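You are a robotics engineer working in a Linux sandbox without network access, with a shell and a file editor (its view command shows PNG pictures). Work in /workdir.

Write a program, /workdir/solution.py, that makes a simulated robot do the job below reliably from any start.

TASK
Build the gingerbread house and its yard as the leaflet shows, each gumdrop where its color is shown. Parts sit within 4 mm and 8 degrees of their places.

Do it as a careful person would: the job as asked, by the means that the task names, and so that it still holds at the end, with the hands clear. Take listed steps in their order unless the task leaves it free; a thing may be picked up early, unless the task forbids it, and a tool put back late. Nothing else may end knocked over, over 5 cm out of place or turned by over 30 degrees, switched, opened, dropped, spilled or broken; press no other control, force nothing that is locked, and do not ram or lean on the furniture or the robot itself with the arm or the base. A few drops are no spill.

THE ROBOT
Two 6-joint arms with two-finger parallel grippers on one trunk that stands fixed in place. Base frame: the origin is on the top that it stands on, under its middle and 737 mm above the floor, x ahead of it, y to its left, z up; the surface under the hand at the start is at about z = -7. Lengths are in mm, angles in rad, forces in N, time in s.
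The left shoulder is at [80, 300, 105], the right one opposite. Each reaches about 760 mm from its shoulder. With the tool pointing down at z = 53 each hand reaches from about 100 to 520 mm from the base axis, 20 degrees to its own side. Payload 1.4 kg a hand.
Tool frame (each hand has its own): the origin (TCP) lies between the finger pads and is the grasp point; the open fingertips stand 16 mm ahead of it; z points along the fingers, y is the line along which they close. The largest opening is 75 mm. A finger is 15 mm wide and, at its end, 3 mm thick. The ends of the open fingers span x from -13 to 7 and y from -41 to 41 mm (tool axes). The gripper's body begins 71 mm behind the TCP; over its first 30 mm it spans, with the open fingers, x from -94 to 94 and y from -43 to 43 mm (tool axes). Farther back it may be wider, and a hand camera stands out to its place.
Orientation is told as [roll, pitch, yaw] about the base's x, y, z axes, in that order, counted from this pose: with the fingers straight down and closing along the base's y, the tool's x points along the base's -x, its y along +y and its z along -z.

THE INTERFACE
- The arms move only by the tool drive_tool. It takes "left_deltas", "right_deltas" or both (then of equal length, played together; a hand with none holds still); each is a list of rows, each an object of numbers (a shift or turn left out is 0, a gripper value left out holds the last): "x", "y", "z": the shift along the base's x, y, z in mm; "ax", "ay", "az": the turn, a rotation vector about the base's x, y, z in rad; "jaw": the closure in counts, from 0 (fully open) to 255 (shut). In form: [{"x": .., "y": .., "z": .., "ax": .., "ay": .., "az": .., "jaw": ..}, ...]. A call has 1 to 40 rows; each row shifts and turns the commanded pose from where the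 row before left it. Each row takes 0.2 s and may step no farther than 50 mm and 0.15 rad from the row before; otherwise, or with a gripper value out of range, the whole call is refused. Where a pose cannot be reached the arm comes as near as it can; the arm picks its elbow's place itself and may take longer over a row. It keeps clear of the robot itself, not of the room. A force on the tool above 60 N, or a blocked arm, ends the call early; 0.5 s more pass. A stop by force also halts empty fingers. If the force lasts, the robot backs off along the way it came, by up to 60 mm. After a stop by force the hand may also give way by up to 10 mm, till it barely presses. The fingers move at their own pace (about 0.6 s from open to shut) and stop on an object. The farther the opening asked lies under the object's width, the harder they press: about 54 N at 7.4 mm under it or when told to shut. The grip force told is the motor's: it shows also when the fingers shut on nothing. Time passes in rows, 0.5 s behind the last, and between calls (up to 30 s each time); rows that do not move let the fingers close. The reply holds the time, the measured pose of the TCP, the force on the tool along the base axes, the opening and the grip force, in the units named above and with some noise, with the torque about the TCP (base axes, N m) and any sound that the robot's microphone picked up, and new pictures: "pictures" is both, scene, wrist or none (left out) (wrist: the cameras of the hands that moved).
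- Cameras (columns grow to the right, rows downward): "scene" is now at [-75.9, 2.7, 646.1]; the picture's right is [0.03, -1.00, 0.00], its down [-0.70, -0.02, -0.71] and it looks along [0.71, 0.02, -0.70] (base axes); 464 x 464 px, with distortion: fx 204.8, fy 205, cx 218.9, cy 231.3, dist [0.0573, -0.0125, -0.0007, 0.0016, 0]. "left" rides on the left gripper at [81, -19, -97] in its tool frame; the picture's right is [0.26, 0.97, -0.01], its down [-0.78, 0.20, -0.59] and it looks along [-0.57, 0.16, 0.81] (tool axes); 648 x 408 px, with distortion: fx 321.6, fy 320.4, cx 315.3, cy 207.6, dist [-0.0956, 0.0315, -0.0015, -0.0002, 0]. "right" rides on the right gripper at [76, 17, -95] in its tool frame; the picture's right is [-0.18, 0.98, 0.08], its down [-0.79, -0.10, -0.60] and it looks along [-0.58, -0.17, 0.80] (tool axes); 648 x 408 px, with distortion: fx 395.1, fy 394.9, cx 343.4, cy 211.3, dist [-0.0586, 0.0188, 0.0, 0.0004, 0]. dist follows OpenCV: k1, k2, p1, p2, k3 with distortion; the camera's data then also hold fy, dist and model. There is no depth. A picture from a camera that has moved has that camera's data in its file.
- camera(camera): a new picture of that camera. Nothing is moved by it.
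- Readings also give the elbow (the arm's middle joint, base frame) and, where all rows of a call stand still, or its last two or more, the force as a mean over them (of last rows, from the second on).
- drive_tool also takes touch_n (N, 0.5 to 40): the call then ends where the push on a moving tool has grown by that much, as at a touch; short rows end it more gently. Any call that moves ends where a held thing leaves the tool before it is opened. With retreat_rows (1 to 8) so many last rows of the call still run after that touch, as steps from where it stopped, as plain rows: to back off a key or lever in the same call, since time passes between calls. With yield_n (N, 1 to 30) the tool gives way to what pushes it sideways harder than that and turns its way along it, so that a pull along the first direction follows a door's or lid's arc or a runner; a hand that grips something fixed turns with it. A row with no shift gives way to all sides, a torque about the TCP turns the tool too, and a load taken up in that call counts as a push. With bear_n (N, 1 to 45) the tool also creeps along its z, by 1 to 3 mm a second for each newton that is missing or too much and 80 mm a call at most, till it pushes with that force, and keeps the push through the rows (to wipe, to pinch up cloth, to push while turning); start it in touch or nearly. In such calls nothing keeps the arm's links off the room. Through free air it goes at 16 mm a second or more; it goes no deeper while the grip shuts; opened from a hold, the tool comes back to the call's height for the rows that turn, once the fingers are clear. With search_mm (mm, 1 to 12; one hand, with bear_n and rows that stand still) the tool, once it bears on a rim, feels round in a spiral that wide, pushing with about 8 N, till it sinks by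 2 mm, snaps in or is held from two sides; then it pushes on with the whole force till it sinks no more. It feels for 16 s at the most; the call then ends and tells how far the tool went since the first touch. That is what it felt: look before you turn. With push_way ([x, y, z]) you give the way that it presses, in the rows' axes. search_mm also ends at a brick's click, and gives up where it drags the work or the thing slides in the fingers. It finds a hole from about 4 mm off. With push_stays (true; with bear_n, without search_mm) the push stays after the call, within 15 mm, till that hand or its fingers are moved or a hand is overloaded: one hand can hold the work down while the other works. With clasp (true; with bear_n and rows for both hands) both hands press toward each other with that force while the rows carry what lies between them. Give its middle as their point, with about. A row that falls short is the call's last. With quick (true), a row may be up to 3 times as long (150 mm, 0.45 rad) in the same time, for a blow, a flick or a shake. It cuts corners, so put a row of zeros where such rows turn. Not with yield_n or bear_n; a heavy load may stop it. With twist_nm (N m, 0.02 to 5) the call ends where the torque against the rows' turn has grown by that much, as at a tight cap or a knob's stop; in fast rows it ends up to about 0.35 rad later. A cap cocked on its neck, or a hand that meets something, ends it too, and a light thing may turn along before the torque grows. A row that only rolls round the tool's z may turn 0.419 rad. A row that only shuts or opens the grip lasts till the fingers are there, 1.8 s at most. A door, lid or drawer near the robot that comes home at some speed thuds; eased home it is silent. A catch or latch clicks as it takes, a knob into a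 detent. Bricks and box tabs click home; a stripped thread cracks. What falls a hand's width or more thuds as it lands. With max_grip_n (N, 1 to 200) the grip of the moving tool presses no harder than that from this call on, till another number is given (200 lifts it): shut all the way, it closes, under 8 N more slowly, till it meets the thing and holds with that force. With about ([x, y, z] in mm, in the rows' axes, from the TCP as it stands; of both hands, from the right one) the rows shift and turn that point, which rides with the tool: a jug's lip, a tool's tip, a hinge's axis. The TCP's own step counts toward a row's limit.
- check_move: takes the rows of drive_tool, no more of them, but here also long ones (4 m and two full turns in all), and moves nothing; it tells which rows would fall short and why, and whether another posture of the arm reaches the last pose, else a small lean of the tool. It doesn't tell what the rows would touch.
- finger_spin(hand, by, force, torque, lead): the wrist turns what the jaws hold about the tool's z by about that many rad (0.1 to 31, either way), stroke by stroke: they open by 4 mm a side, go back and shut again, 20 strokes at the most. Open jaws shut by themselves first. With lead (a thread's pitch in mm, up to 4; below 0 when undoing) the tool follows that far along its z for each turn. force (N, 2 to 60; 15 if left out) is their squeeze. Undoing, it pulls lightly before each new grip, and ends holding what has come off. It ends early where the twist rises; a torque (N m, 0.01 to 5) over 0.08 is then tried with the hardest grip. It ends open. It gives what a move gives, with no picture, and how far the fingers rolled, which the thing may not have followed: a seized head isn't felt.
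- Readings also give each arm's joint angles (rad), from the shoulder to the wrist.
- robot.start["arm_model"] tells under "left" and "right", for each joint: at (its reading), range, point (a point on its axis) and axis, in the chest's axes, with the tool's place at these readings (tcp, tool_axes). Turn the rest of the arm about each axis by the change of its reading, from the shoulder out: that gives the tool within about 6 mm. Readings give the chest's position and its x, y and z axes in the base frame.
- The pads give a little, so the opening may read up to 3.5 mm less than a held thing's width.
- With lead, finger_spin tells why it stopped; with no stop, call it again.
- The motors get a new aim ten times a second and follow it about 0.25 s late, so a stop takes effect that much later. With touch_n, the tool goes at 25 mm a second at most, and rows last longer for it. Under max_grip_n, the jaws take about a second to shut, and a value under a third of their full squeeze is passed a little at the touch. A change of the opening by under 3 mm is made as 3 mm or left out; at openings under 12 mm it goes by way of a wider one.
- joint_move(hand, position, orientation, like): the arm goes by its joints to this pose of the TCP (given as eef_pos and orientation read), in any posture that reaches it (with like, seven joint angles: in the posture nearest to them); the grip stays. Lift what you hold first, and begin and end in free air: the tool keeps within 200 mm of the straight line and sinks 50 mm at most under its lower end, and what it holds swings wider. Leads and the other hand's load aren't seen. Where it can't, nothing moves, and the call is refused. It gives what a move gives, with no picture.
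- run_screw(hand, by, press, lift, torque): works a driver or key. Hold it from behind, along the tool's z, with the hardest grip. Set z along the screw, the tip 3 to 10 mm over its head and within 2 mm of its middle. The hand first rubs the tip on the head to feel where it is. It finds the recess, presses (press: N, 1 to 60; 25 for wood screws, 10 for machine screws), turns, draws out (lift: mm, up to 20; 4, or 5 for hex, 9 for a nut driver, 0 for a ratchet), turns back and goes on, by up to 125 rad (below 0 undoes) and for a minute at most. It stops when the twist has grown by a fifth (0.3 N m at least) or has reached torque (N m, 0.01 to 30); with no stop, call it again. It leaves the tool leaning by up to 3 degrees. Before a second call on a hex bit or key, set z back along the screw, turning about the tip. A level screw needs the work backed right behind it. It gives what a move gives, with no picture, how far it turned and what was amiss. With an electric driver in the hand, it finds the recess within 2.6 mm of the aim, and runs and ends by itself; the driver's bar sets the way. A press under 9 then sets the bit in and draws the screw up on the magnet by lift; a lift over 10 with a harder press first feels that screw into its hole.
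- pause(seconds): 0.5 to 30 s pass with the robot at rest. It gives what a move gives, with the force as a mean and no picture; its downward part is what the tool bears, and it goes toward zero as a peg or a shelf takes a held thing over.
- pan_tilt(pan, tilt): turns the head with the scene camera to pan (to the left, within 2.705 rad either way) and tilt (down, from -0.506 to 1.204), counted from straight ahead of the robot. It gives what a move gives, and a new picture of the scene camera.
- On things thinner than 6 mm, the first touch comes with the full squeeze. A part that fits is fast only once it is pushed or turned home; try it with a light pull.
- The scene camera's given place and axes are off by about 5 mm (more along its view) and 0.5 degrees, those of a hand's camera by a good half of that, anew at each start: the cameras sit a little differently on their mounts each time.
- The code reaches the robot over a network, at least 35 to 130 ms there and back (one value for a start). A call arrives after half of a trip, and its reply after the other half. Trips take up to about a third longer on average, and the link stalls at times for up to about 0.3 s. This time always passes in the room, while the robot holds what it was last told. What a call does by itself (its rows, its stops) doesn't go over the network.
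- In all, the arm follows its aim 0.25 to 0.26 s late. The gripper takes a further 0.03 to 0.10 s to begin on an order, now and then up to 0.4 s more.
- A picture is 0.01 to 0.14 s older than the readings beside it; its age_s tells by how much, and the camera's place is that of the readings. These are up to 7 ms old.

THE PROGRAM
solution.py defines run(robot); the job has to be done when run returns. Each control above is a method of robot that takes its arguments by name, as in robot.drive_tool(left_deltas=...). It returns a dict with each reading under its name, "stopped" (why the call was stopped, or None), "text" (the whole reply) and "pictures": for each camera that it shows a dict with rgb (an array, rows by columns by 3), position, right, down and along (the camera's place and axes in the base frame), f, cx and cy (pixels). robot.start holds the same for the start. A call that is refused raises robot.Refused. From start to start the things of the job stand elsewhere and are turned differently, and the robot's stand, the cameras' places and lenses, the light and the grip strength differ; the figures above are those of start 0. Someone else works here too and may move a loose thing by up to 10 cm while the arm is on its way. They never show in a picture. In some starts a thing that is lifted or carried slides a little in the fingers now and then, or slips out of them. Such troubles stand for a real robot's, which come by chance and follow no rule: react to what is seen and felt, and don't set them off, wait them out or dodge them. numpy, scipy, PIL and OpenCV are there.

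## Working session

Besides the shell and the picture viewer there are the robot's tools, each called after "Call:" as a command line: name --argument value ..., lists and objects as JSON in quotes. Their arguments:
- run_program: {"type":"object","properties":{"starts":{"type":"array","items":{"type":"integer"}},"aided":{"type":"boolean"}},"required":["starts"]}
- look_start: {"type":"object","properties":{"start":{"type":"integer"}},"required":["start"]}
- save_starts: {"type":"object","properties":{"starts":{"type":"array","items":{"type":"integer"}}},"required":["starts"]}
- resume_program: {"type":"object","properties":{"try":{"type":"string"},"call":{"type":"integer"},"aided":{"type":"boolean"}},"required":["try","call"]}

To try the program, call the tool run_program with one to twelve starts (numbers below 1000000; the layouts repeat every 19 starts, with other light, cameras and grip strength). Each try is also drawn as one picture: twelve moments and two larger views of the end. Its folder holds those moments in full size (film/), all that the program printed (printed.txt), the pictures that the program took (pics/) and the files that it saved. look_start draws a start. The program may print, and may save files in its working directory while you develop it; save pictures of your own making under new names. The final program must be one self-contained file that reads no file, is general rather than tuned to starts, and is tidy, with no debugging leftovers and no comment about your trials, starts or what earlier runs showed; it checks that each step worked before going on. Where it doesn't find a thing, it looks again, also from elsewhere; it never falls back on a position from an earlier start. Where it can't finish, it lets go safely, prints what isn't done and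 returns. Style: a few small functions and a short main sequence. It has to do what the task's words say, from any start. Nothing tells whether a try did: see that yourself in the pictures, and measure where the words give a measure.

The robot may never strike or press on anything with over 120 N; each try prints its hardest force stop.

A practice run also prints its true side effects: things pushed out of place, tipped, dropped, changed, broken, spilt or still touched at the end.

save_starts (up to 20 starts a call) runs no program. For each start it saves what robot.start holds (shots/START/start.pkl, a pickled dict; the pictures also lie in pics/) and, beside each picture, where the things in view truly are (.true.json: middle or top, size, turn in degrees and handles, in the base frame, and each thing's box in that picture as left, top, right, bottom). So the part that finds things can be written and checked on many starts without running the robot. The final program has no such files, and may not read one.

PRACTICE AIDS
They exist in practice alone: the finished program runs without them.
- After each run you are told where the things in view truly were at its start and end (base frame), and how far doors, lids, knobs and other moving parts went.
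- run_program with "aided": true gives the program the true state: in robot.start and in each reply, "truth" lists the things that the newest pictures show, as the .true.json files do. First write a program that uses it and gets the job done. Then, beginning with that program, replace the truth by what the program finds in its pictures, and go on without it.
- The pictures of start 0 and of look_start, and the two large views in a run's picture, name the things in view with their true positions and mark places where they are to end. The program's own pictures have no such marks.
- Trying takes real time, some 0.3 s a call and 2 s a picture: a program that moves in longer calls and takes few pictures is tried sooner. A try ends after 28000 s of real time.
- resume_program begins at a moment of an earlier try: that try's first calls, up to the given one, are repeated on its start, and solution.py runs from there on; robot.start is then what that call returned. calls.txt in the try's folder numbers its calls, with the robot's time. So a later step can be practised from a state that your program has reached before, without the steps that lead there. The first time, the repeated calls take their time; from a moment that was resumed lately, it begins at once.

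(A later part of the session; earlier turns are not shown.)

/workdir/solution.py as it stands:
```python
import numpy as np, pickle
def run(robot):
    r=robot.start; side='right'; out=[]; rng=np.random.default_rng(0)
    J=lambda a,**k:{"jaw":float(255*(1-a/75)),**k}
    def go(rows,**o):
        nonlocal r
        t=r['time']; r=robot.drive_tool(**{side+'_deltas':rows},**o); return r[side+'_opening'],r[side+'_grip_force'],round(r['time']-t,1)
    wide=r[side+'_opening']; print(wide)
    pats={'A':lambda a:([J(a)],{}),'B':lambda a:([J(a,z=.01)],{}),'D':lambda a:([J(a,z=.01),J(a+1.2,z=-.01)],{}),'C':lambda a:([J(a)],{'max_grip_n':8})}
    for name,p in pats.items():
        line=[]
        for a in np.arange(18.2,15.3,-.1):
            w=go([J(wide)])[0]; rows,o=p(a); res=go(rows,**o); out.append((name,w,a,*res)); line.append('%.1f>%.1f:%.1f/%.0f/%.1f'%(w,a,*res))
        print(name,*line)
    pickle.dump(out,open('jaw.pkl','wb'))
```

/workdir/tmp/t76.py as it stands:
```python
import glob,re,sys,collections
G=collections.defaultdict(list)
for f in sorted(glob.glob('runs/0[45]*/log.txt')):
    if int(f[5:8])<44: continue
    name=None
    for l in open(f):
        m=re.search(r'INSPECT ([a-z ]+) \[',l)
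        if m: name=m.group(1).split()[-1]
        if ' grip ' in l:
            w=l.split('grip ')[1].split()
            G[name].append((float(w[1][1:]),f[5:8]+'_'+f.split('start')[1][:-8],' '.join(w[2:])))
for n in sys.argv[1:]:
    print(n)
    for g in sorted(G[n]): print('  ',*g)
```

```bash
cd /workdir && cat mk.sh && wc -l src/* && cat src/50_arm.py
```

```text
#!/bin/bash
cd /workdir; cat src/*.py "$@" > solution.py; python3 -c "import ast;ast.parse(open('/workdir/solution.py').read())"; cat src/*.py > dev/sol.py
    27 src/00_head.py
   140 src/10_geom.py
   222 src/15_shape.py
   102 src/20_view.py
    86 src/30_cake.py
    68 src/35_kit.py
    87 src/40_fit.py
   155 src/45_find.py
   329 src/50_arm.py
   136 src/60_bench.py
   205 src/65_survey.py
   188 src/70_plan.py
    15 src/75_goals.py
   177 src/80_handle.py
   116 src/90_main.py
  2053 total
# ---------------------------------------------------------------- an arm

# Cross-sections of a finger in the tool's frame: z, the two ends in x, and the thickness.
FINGER = np.array([(16, 5, -8, 2.8), (0, 6, -23, 4.8), (-22, 7, -44, 11.5), (-36, 7.5, -62, 16.5),
                   (-48, 8, -92, 21), (-62, 8, -94, 23)])
PALM = grid((4, -94), (-42, 42), (-63, -100))
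PARKED = np.array([0.15, -0.3, -0.05, -0.3, 0, 0])
MOST_TRIM = np.repeat((9, 0.06), 3)
JAW_STIFFNESS = 5.0
LOOSENED = "the held thing left the tool"
FELL_SHORT = ("out of reach", "short by")
ROW_KEYS = ("x", "y", "z", "ax", "ay", "az")


def finger_balls():
    """Balls (x, y, z, radius) that fill a finger whose pad lies at y = 0."""
    balls, z = [], 14.4
    while z > -62:
        rear, front, thickness = (np.interp(-z, -FINGER[:, 0], column) for column in FINGER.T[1:])
        radius = thickness / 2
        count = int((rear - front - thickness) / (radius + 2)) + 2
        balls += [(x, radius, z, radius) for x in np.linspace(rear - radius, front + radius, count)]
        z -= radius + 2.5
    return np.array(balls)


FINGER_BALLS = finger_balls()
GUARDS = [Thing(Block(low, high)) for low, high in GUARDED]
LINK_BALLS = {1: grid([0], [0], np.arange(0, 265, 44), [42]),
              2: np.linspace((20, 0, 60, 44), (245, 0, 60, 44), 6),
              3: np.array([(0, 0, -37, 48), (0, 0, -74, 48), (50, 0, -70, 52)]),
              6: np.r_[grid((-14, -34, -56, -76), (-26, -9, 9, 26), [-80], [21]), grid([-44], [0], (-112, -140), [34])]}


class Arm:
    """One arm: its calibration against the cake board, its readings and its moves."""

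    def __init__(self, robot, side, cake_pose):
        self.robot, self.side, self.reply = robot, side, robot.start
        self.parked = PARKED * (1 if side == "left" else (-1, 1, 1, 1, 1, 1))
        self.shoulder = pose(robot.start["chest position"] + robot.start["arm_model"][side]["point"][0] * (X + Y))
        self.aim = self.tool_reading()
        self.joints = self.meant = self.joints_read(self.aim)
        self.play, self.trimmed = 0.0, np.zeros(6)
        self.given_mount = inv(self.aim) @ View(robot.start["pictures"][side]).reading
        self.given_base = inv(cake_pose @ turned(Y, 0.017))
        self.sightings, self.failed = [], []
        self.held, self.grip, self.width, self.notch = None, np.eye(4), 0.0, 0.0
        self.cast, self.backdrop = np.zeros(3), None
        self.adopt(np.zeros(7), np.zeros(18))

    def adopt(self, shared, own):
        """Take over the errors that both arms share (cake pose, scale) and its own (base, camera, joints)."""
        self.shared, self.own, self.per_mm, self.offsets = shared, own, 1 / (1 + shared[6]), own[12:]
        self.base = pose(shared[:3], shared[3:6]) @ self.given_base @ pose(own[:3], own[3:6]) @ self.shoulder
        self.mount = sized(self.given_mount @ pose(own[6:9], own[9:12]), self.per_mm)

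    def tool_reading(self):
        turn = Rotation.from_euler("xyz", self.reply[self.side + "_orientation"]).as_rotvec()
        return pose(self.reply[self.side + "_eef_pos"], turn) @ FINGERS_DOWN

    def joints_read(self, reading):
        return joint_angles(inv(self.shoulder) @ reading)[0]

    def frames(self, joints):
        """Where the joints and the tool truly are at these readings."""
        return sized(self.base @ link_frames(joints + self.offsets + sag(joints)), self.per_mm)

    def reach(self, tools):
        """About which readings put the tool at these poses, and the margin to the arm's limits there."""
        joints, margin = joint_angles(inv(self.base) @ sized(tools, 1 / self.per_mm))
        joints = joints - self.offsets
        limits = np.minimum(joints - JOINT_RANGE[0], JOINT_RANGE[1] - joints).min(-1)
        return joints, np.minimum(np.minimum(margin + 0.1, limits), joints[..., 2] + 1.1)

    def reluctance(self, joints):
        """A cost for postures that are like those in which something has just gone wrong."""
        return sum(2 * np.exp(-((joints - each) ** 2).sum(-1) / 0.4) for each in self.failed)

    def joints_for(self, tools):
        joints = self.reach(tools)[0]
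        return joints - sag(joints)

    def balls(self, joints, opening, as_read=False):
        """Centres and radii of balls that fill the arm."""
        frames = sized(self.shoulder @ link_frames(joints), self.per_mm) if as_read else self.frames(joints)
        camera = np.linspace((*(self.mount[:3, 3] - 14 * self.mount[:3, 2]) / self.per_mm, 25), (0, 0, -115, 10), 4)
        groups = [(frames[..., link, :, :], balls) for link, balls in (*LINK_BALLS.items(), (6, camera))]
        for side in (1, -1):
            pad = frames[..., 6, :, :] @ pose(np.multiply.outer(side * self.per_mm * opening / 2, Y))
            groups.append((pad, FINGER_BALLS * (1, side, 1, 1)))
        return (np.concatenate([carry(frame, balls[:, :3] * self.per_mm) for frame, balls in groups], -2),
                np.concatenate([balls[:, 3] * self.per_mm for _, balls in groups]))

    def stand(self):
        """The trunk and this arm's foot."""
        frame = sized(self.base @ inv(self.shoulder), self.per_mm)
        return [Thing(Block(*box * self.per_mm), frame) for box in (*TRUNK, *FOOT + self.shoulder[1, 3] * Y)]

    def gap_to_robot(self, joints, opening):
        """How near the arm comes to itself or to the robot's body, as the robot reckons it: by the bare readings."""
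        centres, radii = (each / self.per_mm for each in self.balls(joints, opening, as_read=True))
        hand, upper = slice(16, 38), slice(0, 7)
        gaps = norm(centres[..., hand, None, :] - centres[..., None, upper, :], axis=-1) - radii[hand, None] - radii[upper]
        return np.minimum(gaps.min((-1, -2)), clearance(GUARDS, centres[..., 3:, :], radii[3:], 30))

    def body(self, joints):
        """Balls that fill the arm and what it holds."""
        centres, radii = self.balls(joints, self.opening)
        if self.held:
            load = carry(self.frames(joints)[..., 6, :, :] @ self.grip, self.held.shape.skin[:150, :3])
            return np.concatenate([centres, load], -2), np.pad(radii, (0, load.shape[-2]), constant_values=2)
        return centres, radii

    def as_thing(self, joints, swell=1.0):
        centres, radii = self.balls(joints, self.opening)
        return Thing(Balls(centres, swell * radii))

    def hulls(self):
        """Corners of convex bodies that make up the hand and the forearm as they stand now."""
        frames = self.frames(self.true_joints)
        for side in (1, -1):
            sections = [grid(ends, side * (self.opening / 2 + np.array([0, thick])), [z]) for z, *ends, thick in FINGER]
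            yield from (carry(frames[6], np.r_[pair] * self.per_mm) for pair in zip(sections, sections[1:]))
        yield carry(frames[6], PALM * self.per_mm)
        for link, balls in LINK_BALLS.items():
            yield from (carry(frames[link], ball[:3] + ball[3] * unit(grid(*[(-1, 0, 1)] * 3))) for ball in balls if ball[3] > 30)

    @property
    def true_joints(self):
        return self.joints - self.play * np.eye(6)[0]

    @property
    def tool(self):
        return self.frames(self.true_joints)[6]

    @property
    def opening(self):
        return self.reply[self.side + "_opening"]

    @property
    def grip_force(self):
        return self.reply[self.side + "_grip_force"]

    def note(self, reading):
        joints = self.joints_read(reading)
        self.play = np.clip(self.play + joints[0] - self.joints[0], -SHOULDER_PLAY, SHOULDER_PLAY)
        self.joints = joints
        if self.held:
            self.held.pose = self.tool @ self.grip

    def add_sighting(self, view, information):
        doubt = inv(information / 2 + 1e-6 * np.eye(6)) + np.diag([0.3] * 3 + [0.001] * 3) ** 2
        self.sightings.append((view.joints, view.pose, np.linalg.cholesky(inv(doubt)).T))

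    def misfits(self):
        """By how many standard deviations the calibration misses each measured camera pose."""
        if not self.sightings:
            return np.zeros(0)
        joints, measured, roots = map(np.array, zip(*self.sightings))
        return np.einsum("nij,nj->ni", roots, twist(inv(measured) @ self.frames(joints)[:, 6] @ self.mount)).ravel()

    def picture(self):
        view = View(self.robot.camera(camera=self.side)["pictures"][self.side])
        self.note(view.reading @ inv(self.given_mount))
        view.joints, view.pose = self.true_joints, self.tool @ self.mount
        view.cast, view.backdrop = self.cast, self.backdrop
        return view

    def sees_held(self):
        """Whether the held part, which may be gripped too lightly to be felt, is still seen between the fingers."""
        view = self.picture()
        for corners in self.hulls():
            view.cover(corners)
        found = Search(self.held.shape, [view], []).judge(self.held.pose, SETTLED)
        return found.fit.quality > 0.22 and norm(found.middle - self.held.middle) < 3

    def rezero(self):
        """Reckon further moves from the measured pose."""
        self.aim, self.trimmed = self.tool_reading(), np.zeros(6)

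    def drive(self, rows):
        """One call of drive_tool; gives the reason if the arm was stopped or fell short."""
        try:
            self.reply = self.robot.drive_tool(**{self.side + "_deltas": rows})
        except self.robot.Refused:
            return "refused"
        self.note(self.tool_reading())
        for row in rows:
            self.aim = stepped(self.aim, np.array([row.get(key, 0.0) for key in ROW_KEYS]))
        stop = self.reply["stopped"] or next((words for words in FELL_SHORT if words in self.reply["text"]), "")
        if stop:
            self.rezero()
        return stop

    def send(self, rows):
        """Play any number of rows while watching the load; gives the reason if they were cut short."""
        for first in range(0, len(rows), 40):
            before = self.opening
            stop = self.drive(rows[first:first + 40])
            shut = LOOSENED in stop and self.grip_force > 30 and self.opening < before - 0.3
            if self.held and (shut or self.grip_force < 0.4 and not self.sees_held()):
                part, self.held = self.held, None
                raise Trouble(f"the {part.shape.name} slipped out of the fingers")
            if stop:
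                return stop
        return ""

    def rows_for(self, path):
        """Rows that take the joints through a path, leading each by as much as its friction holds it back."""
        lead, leads = np.zeros(6), []
        for change in np.diff(np.r_[[self.true_joints], path], axis=0):
            lead = (lead + 3 * change).clip(-FRICTION_LAG, FRICTION_LAG)
            leads.append(lead)
        aims = np.r_[[self.aim], self.shoulder @ link_frames(path + leads)[:, 6]]
        return [dict(zip(ROW_KEYS, map(float, step))) for step in step_between(aims[:-1], aims[1:])]

    def follow(self, path):
        """Go through a path, and on from where a light grip has ended the call; False if the arm was stopped."""
        self.meant = path[-1]
        for _ in range(8):
            stop = self.send(self.rows_for(path) + [{}])
            if LOOSENED not in stop:
                break
            path = path[norm(path - self.joints, axis=1).argmin():]
        return not stop

    def set_trim(self, trimmed):
        self.aim, self.trimmed = stepped(self.aim, trimmed - self.trimmed), trimmed

    def trim(self, share):
        """Make up in later moves for a share of what the arm now lies off the place that was meant."""
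        meant, reached = self.shoulder @ link_frames(np.array([self.meant, self.true_joints]))[:, 6]
        self.set_trim((self.trimmed + share * step_between(meant, reached)).clip(-MOST_TRIM, MOST_TRIM))

    def swing_through(self, stops, pace=1.0):
        """Go through these readings along straight lines in joint space, easing in and out of each."""
        path = [self.joints]
        for stop in stops:
            tools = link_frames(np.linspace(path[-1], stop, 13))[:, 6]
            steps = step_between(tools[:-1], tools[1:]) * 12
            rows = int(max(norm(steps[:, :3], axis=1).max() / 29, norm(steps[:, 3:], axis=1).max() / 0.09) / pace) + 2
            path.extend(path[-1] + np.outer(0.5 - 0.5 * np.cos(np.pi * np.arange(1, rows + 1) / rows), stop - path[-1]))
        return self.follow(np.array(path[1:]))

    def slide_to(self, tool, stride=8.0):
        """Take the tool to a pose along a straight line."""
        start = self.tool
        step = step_between(start, tool)
        rows = int(max(norm(step[:3]) / stride, norm(step[3:]) / 0.06)) + 1
        return self.follow(self.joints_for(stepped(start, np.linspace(0, step, rows + 1)[1:])))

    def settle(self, tool, tolerance=0.7):
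        """Slide to a pose, and make up for the joints' softness till the readings agree with it."""
        for _ in range(5):
            stopped = not self.slide_to(tool)
            miss = norm(step_between(self.tool, tool) * (1, 1, 0.8, 30, 30, 30))
            if stopped or miss > 8:
                raise Trouble(f"the {self.side} hand doesn't get to its place")
            self.trim(0.3 if miss < 1.5 else 0.6)
            if miss < tolerance or self.reply[self.side + "_wrist_force"][2] > 3:
                break

    def relieve(self):
        """Rise till the fingertips bear on nothing; else they would stick there and then snap shut."""
        for _ in range(6):
            self.send([{}] * 4)
            if self.reply[self.side + "_mean force"][2] < 1.2:
                break
            self.set_trim(self.trimmed - (0, 0, 1.5, 0, 0, 0))
            self.send([{"z": 1.5}])

    def set_jaws(self, opening):
        """The jaws go by whole millimetres from where they stand; the notch is one of the openings that they can reach."""
        self.notch = self.opening if self.grip_force > 2 else self.notch + max(self.grip_force - 0.15, 0) / JAW_STIFFNESS
        self.send([{"jaw": float(np.clip(255 * (1 - opening / 75), 0, 255))}])

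    def gauge_jaws(self, opening):
        """Set the jaws in free air, and find their notch finer than it reads, by how they round half a millimetre."""
        self.set_jaws(opening + 11)
        self.notch = self.opening
        for doubt in (0.11, 0.055):
            self.set_jaws(self.notch - 3.5)
            made = round(self.notch - self.opening)
            self.notch += doubt * np.sign(made - 3.5) - made
        self.set_jaws(opening)

    def squeeze(self, width, force):
        """Shut the fingers a little farther each time, till they press a part of this width with about this force.

        Jaws that are left half a millimetre short of what is asked would go on to a hard grip, so each step is asked
        as wide as it can be. A soft part is first nudged into the middle."""
        wide, nudges = self.opening, 3 * (force < 3)
        aim = width / self.per_mm - 0.7 - force / 7 + nudges
        for _ in range(5 + nudges):
            aim = self.notch + round(aim - self.notch)
            self.set_jaws(aim + 0.36)
            if self.grip_force >= min(force - 0.7, 9):
                return 1.5 < self.opening * self.per_mm < width + 2.5
            self.set_jaws(wide)
            aim -= 0.8
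        return False


SHARED_SIGMA = np.r_[[15] * 3, 0.01, 0.01, 0.05, 0.04]
OWN_SIGMA = np.r_[10, 6, 4, [0.005] * 3, [3] * 3, [0.005] * 3, 0.015, 0.01, 0.015, [0.04] * 3]


def calibrate(arms):
    """Fit the cake's pose, the kit's scale and both arms' errors to the camera poses measured so far."""
    def adopt(errors):
        for arm, own in zip(arms, errors[7:].reshape(2, -1)):
            arm.adopt(errors[:7], own)

    def misfit(errors):
        adopt(errors)
        return np.concatenate([arm.misfits() for arm in arms])

    errors, sigma = np.r_[arms[0].shared, arms[0].own, arms[1].own], np.r_[SHARED_SIGMA, OWN_SIGMA, OWN_SIGMA]
    for _ in range(2):
        now = misfit(errors)
        slopes = np.transpose([misfit(errors + step) - now for step in np.diag(sigma * 1e-3)]) / (sigma * 1e-3)
        wanted, weights = slopes @ errors - now, np.ones(len(now))
        for _ in range(6):
            errors = solve(slopes, wanted, weights, sigma)[0]
            weights = (1 / (1 + ((slopes @ errors - wanted).reshape(-1, 6) ** 2).mean(1) / 3)).repeat(6)
    adopt(errors)
```

```bash
cd /workdir && cat src/80_handle.py
```

```text
# ---------------------------------------------------------------- taking and putting

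def take(bench, part, leg):
    """Grip a part as the leg tells, and lift it."""
    arm = leg.arm
    bench.make_room(arm)
    arm.gauge_jaws(leg.opening)
    bench.travel(arm, arm.joints_for(backed_off(arm, part.pose @ leg.hold)))
    arm.settle(backed_off(arm, part.pose @ leg.hold) @ pose(4 * Z), 1.5)
    view = bench.picture(arm)
    view.slack = 0.5
    found = Search(part.shape, [view], bench.others(part)).judge(part.pose, (1.5, 1.5, 0.4, 0.003, 0.003, 0.02))
    if found.merit < 0.22 or norm(found.middle - part.middle) > 5:
        raise Trouble(f"the {part.shape.name} isn't where it was")
    part.pose = found.pose
    try:
        for short, tolerance in ((18, 3), (10, 3), (3, 1.5), (0, 0.7)):
            arm.settle(part.pose @ leg.hold @ pose(-short * Z), tolerance)
        arm.relieve()
        if not arm.squeeze(leg.width, HOLDS[part.shape].force):
            raise Trouble(f"the fingers missed the {part.shape.name}")
        arm.held, arm.grip, arm.width = part, leg.grip, leg.width
        arm.settle(sized(leg.lifts[0], 0.5) @ part.pose @ leg.hold, 8)
    except Trouble:
        let_go(arm, leg.opening)
        raise
    arm.slide_to(leg.lifts[0] @ found.pose @ leg.hold, 6)


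def let_go(arm, opening):
    arm.held = None
    arm.set_jaws(opening)
    arm.slide_to(backed_off(arm, arm.tool), 6)


def close_search(bench, part, watchers):
    """A search for a part in new pictures. The chimney's place is reckoned from the ridge, wherever that lies."""
    views = [located(bench, bench.picture(arm)) for arm in watchers]
    for view, ridge in itertools.product(views, bench.parts):
        if part.shape is CHIMNEY and ridge.shape is RIDGE and norm(ridge.middle - part.middle) < 60:
            seen = fit_edges(RIDGE, ridge.pose, [view], bench.others(ridge), (4, 4, 2.5, 0.01, 0.01, 0.01), ridge.pose)
            if seen.fit.quality > 0.35:
                view.pose, view.slack = pose(RIDGE_AT - seen.pose[:3, 3]) @ view.pose, 0.5
    return Search(part.shape, views, bench.others(part))


def refit_grip(search, tool, frame, flat):
    """The best fit for a held part, which may have slid or turned between the pads."""
    def unpinched(frames):
        return barred(search.shape.distance(carry(inv(frames) @ tool, PADS[:, :3])).min(-1) > 1)

    def demerit(fit):
        change = norm(twist(inv(pads) @ fit.pose @ inv(frame) @ pads) * np.repeat((0.005, 0.6), 3))
        return unpinched(fit.pose) + change - fit.fit.quality - 0.3 * max(fit.match, 0)

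    def fits(starts):
        return [search.judge(start, (3, 1.5, 3, askew, 0.04, askew), pads) for start in starts]

    def slipped(shift, count):
        turns = RANDOM.normal(0, 0.25 * Y, (count, 3)) * RANDOM.integers(2, size=(count, 1))
        return pads @ pose(RANDOM.normal(0, (shift, 0, shift), (count, 3)), turns) @ inv(pads) @ frame

    pads, askew = tool @ pose(9 * Z), 0.002 if flat else 0.03
    frames = np.r_[pads @ pose(np.outer((0, 4, 8), -tool[2, :3] * (1, 0, 1))) @ inv(pads) @ frame, slipped(6, 1500)]
    rated = frames[np.argsort(unpinched(frames) - search.rate(frames, 300)[0])[:4]]
    best = min(fits([*frames[:3], *rated]), key=demerit)
    rivals = fits(slipped(2, 50)) if best.fit.quality < 0.42 else []
    return min([best, *rivals], key=lambda fit: demerit(fit) - 0.04 * (fit is best))


def measure_grip(bench, arm, watchers):
    """Correct the pose of the held part, which gives a little in the grip, if the cameras can make it out."""
    give = inv(arm.grip) @ np.diag([1, np.clip(arm.opening * arm.per_mm / arm.width, 0.92, 1), 1, 1]) @ arm.grip
    found = refit_grip(close_search(bench, arm.held, watchers), arm.tool, arm.held.pose @ give, arm.width < 8)
    if found.likely or found.fit.quality > 0.28:
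        arm.held.pose = found.pose @ inv(give)
        arm.grip = inv(arm.tool) @ arm.held.pose


def post_watcher(bench, arm, end):
    """Bring the other hand's camera to where it sees the part go to its end; gives the arms that can see it."""
    watcher, part = bench.other(arm), Thing(arm.held.shape, pose(15 * Z) @ end)
    tool = end @ inv(arm.grip)
    postures = np.r_[[arm.joints], arm.joints_for(np.array([tool, backed_off(arm, tool)]))]
    own_way = unit(part.middle - (tool @ arm.mount)[:3, 3])
    dislike = (hiddenness(part, bench.others(arm.held) + [arm.as_thing(joints) for joints in postures[:2]])
               + 2 * (WAYS @ own_way) ** 2 + 2 * abs(WAYS[:, 2] + 0.65))
    for swell in (1.4, 1.9):
        with suppress(Trouble):
            with bench.avoiding([arm.as_thing(joints, swell) for joints in postures]):
                joints = bench.viewpoint(watcher, part.middle, 170 + 1.3 * norm(part.shape.high - part.shape.middle), dislike)
            bench.travel(watcher, joints)
            if "other arm" not in arm.robot.check_move(**{arm.side + "_deltas": arm.rows_for(postures)})["text"]:
                return [arm, watcher]
    bench.park(watcher)
    return [arm]


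def lower(arm, end):
    """Lower the held part to its end, and wiggle a firmly held one where it catches; True if it got there."""
    def height():
        return arm.held.pose[2, 3] - end[2, 3]

    seat, aside = end @ inv(arm.grip), ground(end[:3, 3]) < 0
    wiggles = [1.0, 2.0] if HOLDS[arm.held.shape].force > 5 else []
    for _ in range(40):
        aim = max(height() - 4, -1.5)
        arm.slide_to(pose(aim * Z) @ seat, 3)
        if height() < 0.3 or aim + 1.5 < height() < 2.8 or aside and aim + 2.8 < height() < 7:
            return True
        if height() < aim + 1.5:
            arm.trim(0.2)
        elif height() > aim + 2.8:
            if not wiggles:
                break
            angles = np.linspace(0, 2 * np.pi, 9)
            arm.follow(arm.joints_for(pose(table(wiggles.pop(0) * np.c_[np.cos(angles), np.sin(angles)], aim)) @ seat))
    return False


def least_rise(arm, tool, opening, things, most):
    """The least lift of the tool that lets the fingers move clear of the things, between the grip and an opening."""
    lifts = pose(np.linspace(0 * Z, most * Z, 7))
    joints = arm.joints_for(lifts @ tool)[:, None].repeat(4, 1)
    return lifts[clearance(things, *arm.balls(joints, np.linspace(arm.width - 1, opening, 4)), 3.5).min(1).argmax()]


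def release(bench, arm, opening, watchers):
    """Let go of the held part; True if it is then seen. If it has clung to a finger, it is held again."""
    part = arm.held
    let_go(arm, opening)
    found = close_search(bench, part, watchers).judge(part.pose, SETTLED)
    part.pose = found.pose
    if found.fit.quality < 0.4:
        arm.slide_to(least_rise(arm, pose(-3 * Z) @ arm.tool, opening, [part], 24) @ arm.tool)
        if arm.squeeze(arm.width, HOLDS[part.shape].force):
            arm.held = part
    return found.likely


def put(bench, arm, end, lift, opening):
    """Set the held part down at a pose, under the eyes of both cameras; True if it is then seen there."""
    part, misses = arm.held, 0
    bench.make_room(arm)
    bench.travel(arm, arm.joints_for(lift @ end @ inv(arm.grip)))
    watchers = post_watcher(bench, arm, end)
    for _ in range(12):
        aim = pose(min(misses, 1) * turned(Z, 2.4 * misses)[:3, 0]) @ end
        hover = pose((HOLDS[part.shape].entry + 3) * Z) @ aim
        measure_grip(bench, arm, watchers)
        aligned = norm(step_between(part.pose, hover)[:3]) < 1.5
        arm.settle(hover @ inv(arm.grip))
        if aligned:
            if lower(arm, least_rise(arm, aim @ inv(arm.grip), opening, bench.cake, 3) @ aim):
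                seen = release(bench, arm, opening, watchers)
                if not arm.held:
                    return seen
            arm.settle(hover @ inv(arm.grip))
            misses += 1
    raise Trouble(f"the {part.shape.name} doesn't go into its place")


def set_aside(bench, arm):
    """Set the held part down on a free spot, just as it is held."""
    part, tries = arm.held, 0
    bench.make_room(arm)
    for stage in stages(bench, part) @ grounded(part.shape, part.pose):
        tools = pose(np.outer((4, 30), Z)) @ stage @ inv(arm.grip)
        joints, margins = arm.reach(tools)
        if margins.min() > 0.1 and bench.gaps(arm, joints).min() > 0:
            bench.travel(arm, joints[1])
            tries += 1
            if lower(arm, stage) or tries == 3:
                return let_go(arm, arm.opening + 10)
            arm.slide_to(tools[1])
```

```bash
cd /workdir && ./mk.sh && ls -ld --time-style=full-iso runs/05* | awk '{print $6,$7,$9}' | cut -c1-19,30- && for d in runs/057* runs/053*; do echo $d $(ls -l --time-style=full-iso -tr $d/pics | sed -n 2p | awk '{print $7}' | cut -c1-8) $(ls -l --time-style=full-iso -t $d/pics | sed -n 2p | awk '{print $7}' | cut -c1-8) $(tail -1 $d/calls.txt | cut -c1-60); done; grep -n -A14 "^HOLDS" src/*.py; grep -n "Hold = " src/*.py
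```

```text
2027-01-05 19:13:21 runs/050_start113
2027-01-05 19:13:20 runs/050_start114
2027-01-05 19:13:20 runs/050_start115
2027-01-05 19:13:20 runs/050_start116
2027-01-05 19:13:20 runs/050_start118
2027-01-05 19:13:20 runs/050_start120
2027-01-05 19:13:20 runs/050_start124
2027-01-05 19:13:21 runs/051_start123
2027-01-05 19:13:21 runs/051_start7
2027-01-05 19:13:23 runs/052_start200
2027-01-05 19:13:23 runs/052_start202
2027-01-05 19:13:23 runs/052_start204
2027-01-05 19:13:23 runs/052_start205
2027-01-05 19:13:23 runs/052_start214
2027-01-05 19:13:23 runs/052_start215
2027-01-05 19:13:24 runs/053_start212
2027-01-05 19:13:24 runs/053_start216
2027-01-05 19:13:24 runs/053_start217
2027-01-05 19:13:24 runs/053_start218
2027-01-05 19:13:24 runs/053_start220
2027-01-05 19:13:24 runs/053_start222
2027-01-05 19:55:21 runs/054_start222
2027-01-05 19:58:38 runs/054_start301
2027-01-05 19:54:08 runs/054_start302
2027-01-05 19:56:49 runs/054_start303
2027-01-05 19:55:23 runs/054_start305
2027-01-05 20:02:01 runs/054_start307
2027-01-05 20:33:07 runs/055_start310
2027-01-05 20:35:30 runs/055_start311
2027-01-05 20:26:03 runs/055_start312
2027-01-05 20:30:25 runs/055_start313
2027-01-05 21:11:11 runs/056_start314
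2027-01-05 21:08:48 runs/056_start315
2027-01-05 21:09:30 runs/056_start316
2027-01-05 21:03:14 runs/056_start317
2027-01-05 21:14:34 runs/057_start318
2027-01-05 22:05:28 runs/057_start319
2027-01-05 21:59:23 runs/057_start323
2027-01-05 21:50:23 runs/057_start325
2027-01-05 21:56:41 runs/057_start327
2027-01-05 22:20:54 runs/057_start328
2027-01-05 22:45:23 runs/058_start328
runs/057_start318 00:00:00 00:00:00 42 113.4 s drive_tool
runs/057_start319 00:00:00 00:00:00 1341 2409.6 s drive_tool
runs/057_start323 00:00:00 00:00:00 1198 2386.9 s drive_tool
runs/057_start325 00:00:00 00:00:00 927 1738.8 s drive_tool
runs/057_start327 00:00:00 00:00:00 1124 2203.9 s drive_tool
runs/057_start328 00:00:00 00:00:00 1622 3687.2 s drive_tool
runs/053_start212 1033 2025.3 s drive_tool
runs/053_start216 1148 2111.8 s drive_tool
runs/053_start217 995 1814.4 s drive_tool
runs/053_start218 1057 2055.2 s drive_tool
runs/053_start220 1113 2013.5 s drive_tool
runs/053_start222 1592 2856.4 s drive_tool
src/70_plan.py:34:HOLDS = {GABLE: Holds(2, 13, 8, faces((0, 88), (20, 76), (53, 50)) + [(0, 53.15, 46, 90, 0, 21.1, 4, 4)]),
src/70_plan.py-35-         WALL: Holds(2, 13, 72, faces((0, 56), (15, 56)) + [(0, 51.05, 22, 90, 0, 13.5, 4, 4)] + top_and_bottom(63.6)),
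src/70_plan.py-36-         FENCE: Holds(2, 13, 8, faces((0, 20), (13.65, 20)) + [(0, 0, 18, 90, 0, 63.6, 8, 4)] + top_and_bottom(30.8)),
src/70_plan.py-37-         TREE: Holds(2, 13, 8, faces((0, 52), (0, 42)) + [(0, 0, 33, 90, 0, 32.6, 10, 4)]),
src/70_plan.py-38-         ROOF: Holds(2, 6, 7, [(0, 0, 13, across, 0, 18.2, 11, 0) for across in range(0, 180, 15)] + [(0, 0, 3, 90, 0, 53.8, 10, 8)]),
src/70_plan.py-39-         RIDGE: Holds(2, 9, 11, [(x, 0, 6, 90, 0, 21, 10, x / 60) for x in (0, 20)] + top_and_bottom(8.7, 20)),
src/70_plan.py-40-         CHIMNEY: Holds(24, 3, 13, [(0, 0, z, 0, 0, 18.7, 11, 0) for z in (24, 30)]),
src/70_plan.py-41-         PUMPKIN: Holds(24, 2.5, 5, [(0, 0, 10.5, 0, slant, 28, 10, abs(slant) / 12) for slant in (0, -15, 15)]),
src/70_plan.py-42-         **dict.fromkeys(GUMDROPS.values(), Holds(24, 2, 5, [(0, 0, 10, 0, 0, 15.5, 10, 0)] + top_and_bottom(18.5, slant=74)))}
src/70_plan.py-43-
src/70_plan.py-44-
src/70_plan.py-45-def backed_off(arm, tool):
src/70_plan.py-46-    """The pose from which the hand comes in to a hold; it lies nearer where the arm is at its limits."""
src/70_plan.py-47-    poses = tool @ BACKED_OFF
src/70_plan.py-48-    return poses[2 + (arm.reach(poses[3:])[1] > 0.03).sum()]ls: cannot access 'runs/053_start212/pics': No such file or directory
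ls: cannot access 'runs/053_start212/pics': No such file or directory
ls: cannot access 'runs/053_start216/pics': No such file or directory
ls: cannot access 'runs/053_start216/pics': No such file or directory
ls: cannot access 'runs/053_start217/pics': No such file or directory
ls: cannot access 'runs/053_start217/pics': No such file or directory
ls: cannot access 'runs/053_start218/pics': No such file or directory
ls: cannot access 'runs/053_start218/pics': No such file or directory
ls: cannot access 'runs/053_start220/pics': No such file or directory
ls: cannot access 'runs/053_start220/pics': No such file or directory
ls: cannot access 'runs/053_start222/pics': No such file or directory
ls: cannot access 'runs/053_start222/pics': No such file or directory
```

```bash
cd /workdir && cat src/40_fit.py && grep -n -A22 "^def locate_camera\|^def located\|^def calibrate_arm" src/*.py | cut -d- -f3- | cut -c1-170; timeout 20 python3 tmp/t76.py chimney | tail -30
```

```text
# ---------------------------------------------------------------- fitting shapes to pictures

ACROSS = np.arange(-10, 10.1, 0.5)
# Ever finer searches for the beads: reach and stride in pixels.
BEAD_SEARCHES = ((60, 3), (16, 2), (5, 1))


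def edge_evidence(view, points, tangents, outward=None, colours=None):
    """How much of an edge the picture has at each step along a contour's normals.

    Where the outward direction is known, an edge counts more if it has the right colour inside."""
    pixels = view.pixels(points)
    along = unit(view.pixels(points + 0.1 * tangents) - pixels)
    normals = along[:, ::-1] * (1, -1)
    if outward is not None:
        normals[((view.pixels(points + 0.1 * outward) - pixels) * normals).sum(1) < 0] *= -1
    lines = pixels[:, None] + ACROSS[:, None] * normals[:, None]
    change = np.gradient(sum(sample(view.log, lines + k * along[:, None]) for k in (-1, 0, 1)) / 3, 0.5, axis=1)
    rise = np.sqrt((change ** 2).mean(2))
    peak = (rise >= np.roll(rise, 1, 1)) & (rise >= np.roll(rise, -1, 1)) & (abs(ACROSS) < ACROSS[-1])
    evidence = peak * (rise / (rise + 0.03)) ** 2
    for colour in set(colours[outward.any(1)]) if outward is not None else ():
        rows = outward.any(1) & (colours == colour)
        inside = sample(view.colours[colour], lines[rows] - 2 * normals[rows, None])
        evidence[rows] *= change[rows].sum(2) < 0 if colour in (PIPING, WHITE) else 0.4 + 0.6 * inside
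    return view, points, normals, (2 * evidence + np.roll(evidence, 1, 1) + np.roll(evidence, -1, 1)) / 4


def align(edges, pivot, sigma, spreads, slacks=(1e-3,), before=None):
    """The small motion that lays contours on the pictures' edges; with an earlier one, it is about +- sigma.

    Besides, each picture may lie off by about so many pixels of slack."""
    slopes = np.vstack([np.einsum("nai,na->ni", view.slopes(points, pivot), normals) for view, points, normals, _ in edges])
    slopes, sigma = np.c_[slopes, block_diag(*[edge[2] for edge in edges])], np.r_[sigma, np.repeat(slacks, 2)]
    evidence, moved = np.vstack([edge[3] for edge in edges]), before.moved if before else 0 * sigma
    done = moved * (np.arange(len(sigma)) < 6)
    for spread in np.repeat(spreads, 4):
        pull = evidence * np.exp(-0.5 * ((ACROSS - (slopes @ (moved - done))[:, None]) / spread) ** 2) / spread + 1e-12
        moved, information = solve(slopes, pull @ ACROSS / pull.sum(1) + slopes @ done, pull.sum(1) / 15, sigma)
    return SimpleNamespace(motion=pivot @ pose(*np.split(moved[:6] - done[:6], 2)) @ inv(pivot), moved=moved,
                           information=information[:6, :6], quality=pull.sum() / (len(pull) + 10))


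def match_beads(view, things, reach, stride):
    """For each group of beads in sight: its middle, its weight and its agreement at shifts in the picture."""
    grey = cv2.GaussianBlur(view.log.mean(2), (0, 0), 0.7 * stride)
    shifts = grid(*[np.arange(-reach, reach + 1, stride)] * 2)
    found = []
    for points, brightness in bead_patches(view.eye):
        shown = view.shows(points, things)
        if shown.sum() >= 120:
            seen = sample(grey, view.pixels(points[shown])[:, None] + shifts)
            seen -= seen.mean(0)
            agreement = unit(brightness[shown] - brightness[shown].mean()) @ seen
            agreement /= np.sqrt((seen ** 2).sum(0) + len(seen) * 0.03 ** 2)
            found.append((points[shown].mean(0), min(1, shown.sum() / 400), agreement))
    return (shifts, *map(np.array, zip(*found))) if found else None


def shift_camera(view, middles, shifts, weights, sigma, pivot):
    """Move the view's camera so that most of the middles show shifted as told."""
    slopes, trust = view.slopes(middles, pivot), weights
    for _ in range(6):
        step = solve(slopes.reshape(-1, 6), shifts.ravel(), 2 * trust.repeat(2), sigma)[0]
        trust = weights / (1 + ((slopes @ step - shifts) ** 2).sum(1) / 4)
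    view.pose = pivot @ inv(pivot @ pose(step[:3], step[3:])) @ view.pose


def locate_camera(view, things, searches, sigma, pivot):
    """Correct the view's pose by the beads that it shows, by about +- sigma in the pivot's frame."""
    for reach, stride in searches:
        matches = match_beads(view, things, reach, stride)
        if matches:
            shifts, middles, weights, agreement = matches
            if reach > 30:
                side = 2 * reach // stride + 1
                near = [cv2.dilate(row.reshape(side, side), np.ones((3, 3))).ravel() for row in agreement]
                agreement[:] = weights @ (near + 0.3 * agreement) / weights.sum()
            shift_camera(view, middles, shifts[agreement.argmax(1)], weights * agreement.max(1).clip(0) ** 2, sigma, pivot)
    for spreads in ((2, 1.4, 1), (1, 0.8)):
        points, tangents = cake_contour(view.eye)
        shown = view.shows(points, things)
        fit = align([edge_evidence(view, points[shown], tangents[shown])], pivot, sigma, spreads)
        view.pose = inv(fit.motion) @ view.pose
    return fit


src/40_fit.py:69:def locate_camera(view, things, searches, sigma, pivot):
    """Correct the view's pose by the beads that it shows, by about +- sigma in the pivot's frame."""
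    for reach, stride in searches:
        matches = match_beads(view, things, reach, stride)
        if matches:
            shifts, middles, weights, agreement = matches
            if reach > 30:
                side = 2 * reach // stride + 1
                near = [cv2.dilate(row.reshape(side, side), np.ones((3, 3))).ravel() for row in agreement]
                agreement[:] = weights @ (near + 0.3 * agreement) / weights.sum()
            shift_camera(view, middles, shifts[agreement.argmax(1)], weights * agreement.max(1).clip(0) ** 2, sigma, pivot)
    for spreads in ((2, 1.4, 1), (1, 0.8)):
        points, tangents = cake_contour(view.eye)
        shown = view.shows(points, things)
        fit = align([edge_evidence(view, points[shown], tangents[shown])], pivot, sigma, spreads)
        view.pose = inv(fit.motion) @ view.pose
    return fit



src/65_survey.py:25:def calibrate_arm(bench, arm):
    """Look at the cake board's beads in many postures, and fit the arm's errors to what is seen."""
    ahead, views = unit(-arm.base[:3, 3] * (X + Y)), []
    for index, (pitch, lean, roll, nearest) in enumerate(CALIBRATION_POSES):
        turn = turned(Z, np.arctan2(ahead[1], ahead[0])) @ turned(Y, pitch) @ turned(X, lean) @ turned(Z, roll) @ FINGERS_DOWN
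        point = -10 * X if nearest > 200 else -45 * X + 40 * np.cross(Z, ahead) * (-1) ** index
        reaches = np.outer(np.arange(nearest, 500, 10), unit(Z - 0.2 * Y))
        joints, margin = arm.reach(pose(point - carry(turn @ arm.mount, reaches)) @ turn)
        usable = (margin > 0.03) & (bench.gaps(arm, joints) > 24)
        if usable.any():
            bench.travel(arm, joints[usable.argmax()])
            views.append(bench.picture(arm))
            fit = locate_camera(views[-1], [], BEAD_SEARCHES[len(arm.sightings) > 3:], [6] * 3 + [0.06] * 3, views[-1].pose)
            if fit.quality > 0.4:
                arm.add_sighting(views[-1], fit.information)
                calibrate(bench.arms)
    bench.park(arm)
    if len(arm.sightings) < 4:
        raise Trouble(f"the {arm.side} camera can't make out the cake board")
    learn_colours(arm, views)


def fresh_slant(point, views):

src/65_survey.py:65:def located(bench, view):
    """The view, with its pose corrected by as much of the cake board as it shows."""
    if locate_camera(view, bench.parts, BEAD_SEARCHES[2:], [1] * 3 + [0.003] * 3, view.pose).quality > 0.4:
        view.slack = 0.5
    return view


def overview(bench, point, views):
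    """A picture of the cake board round a point on it, from outside."""
    return bench.look(bench.nearest_arm(point), point, 250, fresh_slant(point, views) + WAYS @ point / 100)


def follow_cake(bench, side):
    """Look from one side whether the cake board has slid, and go by its new place if the other side shows that too."""
    starts, shifts = pose(*np.hsplit(grid(*[np.arange(-24, 25, 8)] * 2, [0], [0], [0], (-0.07, 0, 0.07)), 2)), []
    for point in grid([-60], (70 * side, -70 * side), [20]):
        quality, shift = cake_shift(overview(bench, point, []), bench.parts, starts)
        if quality < 0.4 or norm(shift * np.repeat((1, 100), 3)) < 2:
            return
        shifts.append(shift)
    bench.rebase(pose(*np.split(np.mean(shifts, 0), 2)))


   18.6 052_215 18.0/3.4
   18.6 053_220 17.6/0.0 16.6/0.1 15.7/0.0 14.6/0.1 13.7/0.0
   18.6 053_220 18.5/5.8
   18.6 054_303 18.5/4.2
   18.7 049_120 18.4/4.3
   18.8 048_110 26.0/0.1 19.1/5.4
   18.8 048_53 26.8/0.0 18.4/4.0
   18.8 049_111 18.9/6.8
   18.8 049_128 18.9/6.1
   18.8 049_53 18.4/5.5
   18.8 052_204 18.9/7.3
   18.8 054_301 18.6/4.4
   18.8 057_319 18.4/2.8
   18.9 048_103 26.0/0.1 18.7/3.3
   18.9 052_205 17.4/0.1 16.4/0.1 15.3/0.0 14.5/0.1 13.4/0.1
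   18.9 052_205 18.5/4.4
   19.0 048_102 26.1/0.0 19.2/5.2
   19.0 053_217 18.6/2.8
   19.1 053_216 19.0/4.1
   19.2 049_124 18.9/4.9
   19.2 050_124 19.1/4.9
   19.2 052_200 19.4/7.0
   19.2 053_212 19.2/3.0
   19.2 057_325 19.2/5.7
   19.3 050_115 18.0/0.0 17.0/0.2 16.1/0.0 15.1/0.1 14.2/0.1
   19.3 050_115 18.7/2.1 17.0/4.5
   19.3 050_116 19.2/4.7
   19.3 054_305 18.3/0.0 17.1/0.0 16.2/0.1 15.3/0.0 14.1/0.1
   19.3 054_305 19.2/4.3
   19.3 054_307 18.9/3.0
```

Call:
run_program --starts '[318]'

```text
start 318: the program ran to its end; ended at 114 s after 42 calls; force stops 0; side effects: none; picture: runs/059_start318/film.png
truly, at the start (base frame, mm): gingerbread gable middle [385.0, 214.0, 58.0], turned 83.0 degrees; gingerbread wall middle [280.0, 217.0, 36.0], turned 85.0 degrees; gingerbread fence middle [390.0, 345.0, 20.0], turned 66.0 degrees; gingerbread tree middle [299.0, 342.0, 39.0], turned -103.0 degrees; gingerbread roof middle [217.0, -257.0, 22.0], turned 96.0 degrees; gingerbread gable middle [468.0, 196.0, 58.0], turned 84.0 degrees; gingerbread wall middle [317.0, 204.0, 36.0], turned 88.0 degrees; gingerbread fence middle [502.0, 318.0, 20.0], turned 98.0 degrees; gingerbread tree middle [330.0, 337.0, 39.0], turned 97.0 degrees; gingerbread roof middle [307.0, -238.0, 22.0], turned 102.0 degrees; chocolate ridge middle [395.0, -258.0, 17.0], turned -96.0 degrees; green gumdrop middle [442.0, -123.0, 13.0], turned -112.0 degrees; yellow gumdrop middle [425.0, -417.0, 13.0], turned 21.0 degrees; purple gumdrop middle [372.0, -466.0, 2.0], turned 24.0 degrees; marzipan pumpkin middle [436.0, -158.0, 17.0], turned 11.0 degrees; pastry work board middle [340.0, -24.0, 5.0], turned -96.0 degrees
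truly, at the end (base frame, mm): gingerbread gable middle [385.0, 214.0, 58.0], turned 83.0 degrees; gingerbread wall middle [280.0, 217.0, 36.0], turned 85.0 degrees; gingerbread fence middle [390.0, 345.0, 20.0], turned 66.0 degrees; gingerbread tree middle [299.0, 342.0, 39.0], turned -103.0 degrees; gingerbread roof middle [217.0, -257.0, 22.0], turned 96.0 degrees; gingerbread gable middle [468.0, 196.0, 58.0], turned 84.0 degrees; gingerbread wall middle [317.0, 204.0, 36.0], turned 88.0 degrees; gingerbread fence middle [502.0, 318.0, 20.0], turned 98.0 degrees; gingerbread tree middle [330.0, 337.0, 39.0], turned 97.0 degrees; gingerbread roof middle [307.0, -238.0, 22.0], turned 102.0 degrees; chocolate ridge middle [395.0, -258.0, 17.0], turned -96.0 degrees; wafer chimney middle [185.0, -395.0, 25.0], turned 53.0 degrees; red gumdrop middle [271.0, -438.0, 13.0], turned -134.0 degrees; green gumdrop middle [442.0, -123.0, 13.0], turned -112.0 degrees; yellow gumdrop middle [425.0, -417.0, 13.0], turned 21.0 degrees; purple gumdrop middle [372.0, -466.0, 2.0], turned 24.0 degrees
Stopped: the right camera can't make out the cake board.
Not in place: gable, gable, wall, wall, roof, roof, ridge, chimney, fence, fence, tree, tree, pumpkin, red gumdrop, yellow gumdrop, green gumdrop, purple gumdrop.
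```

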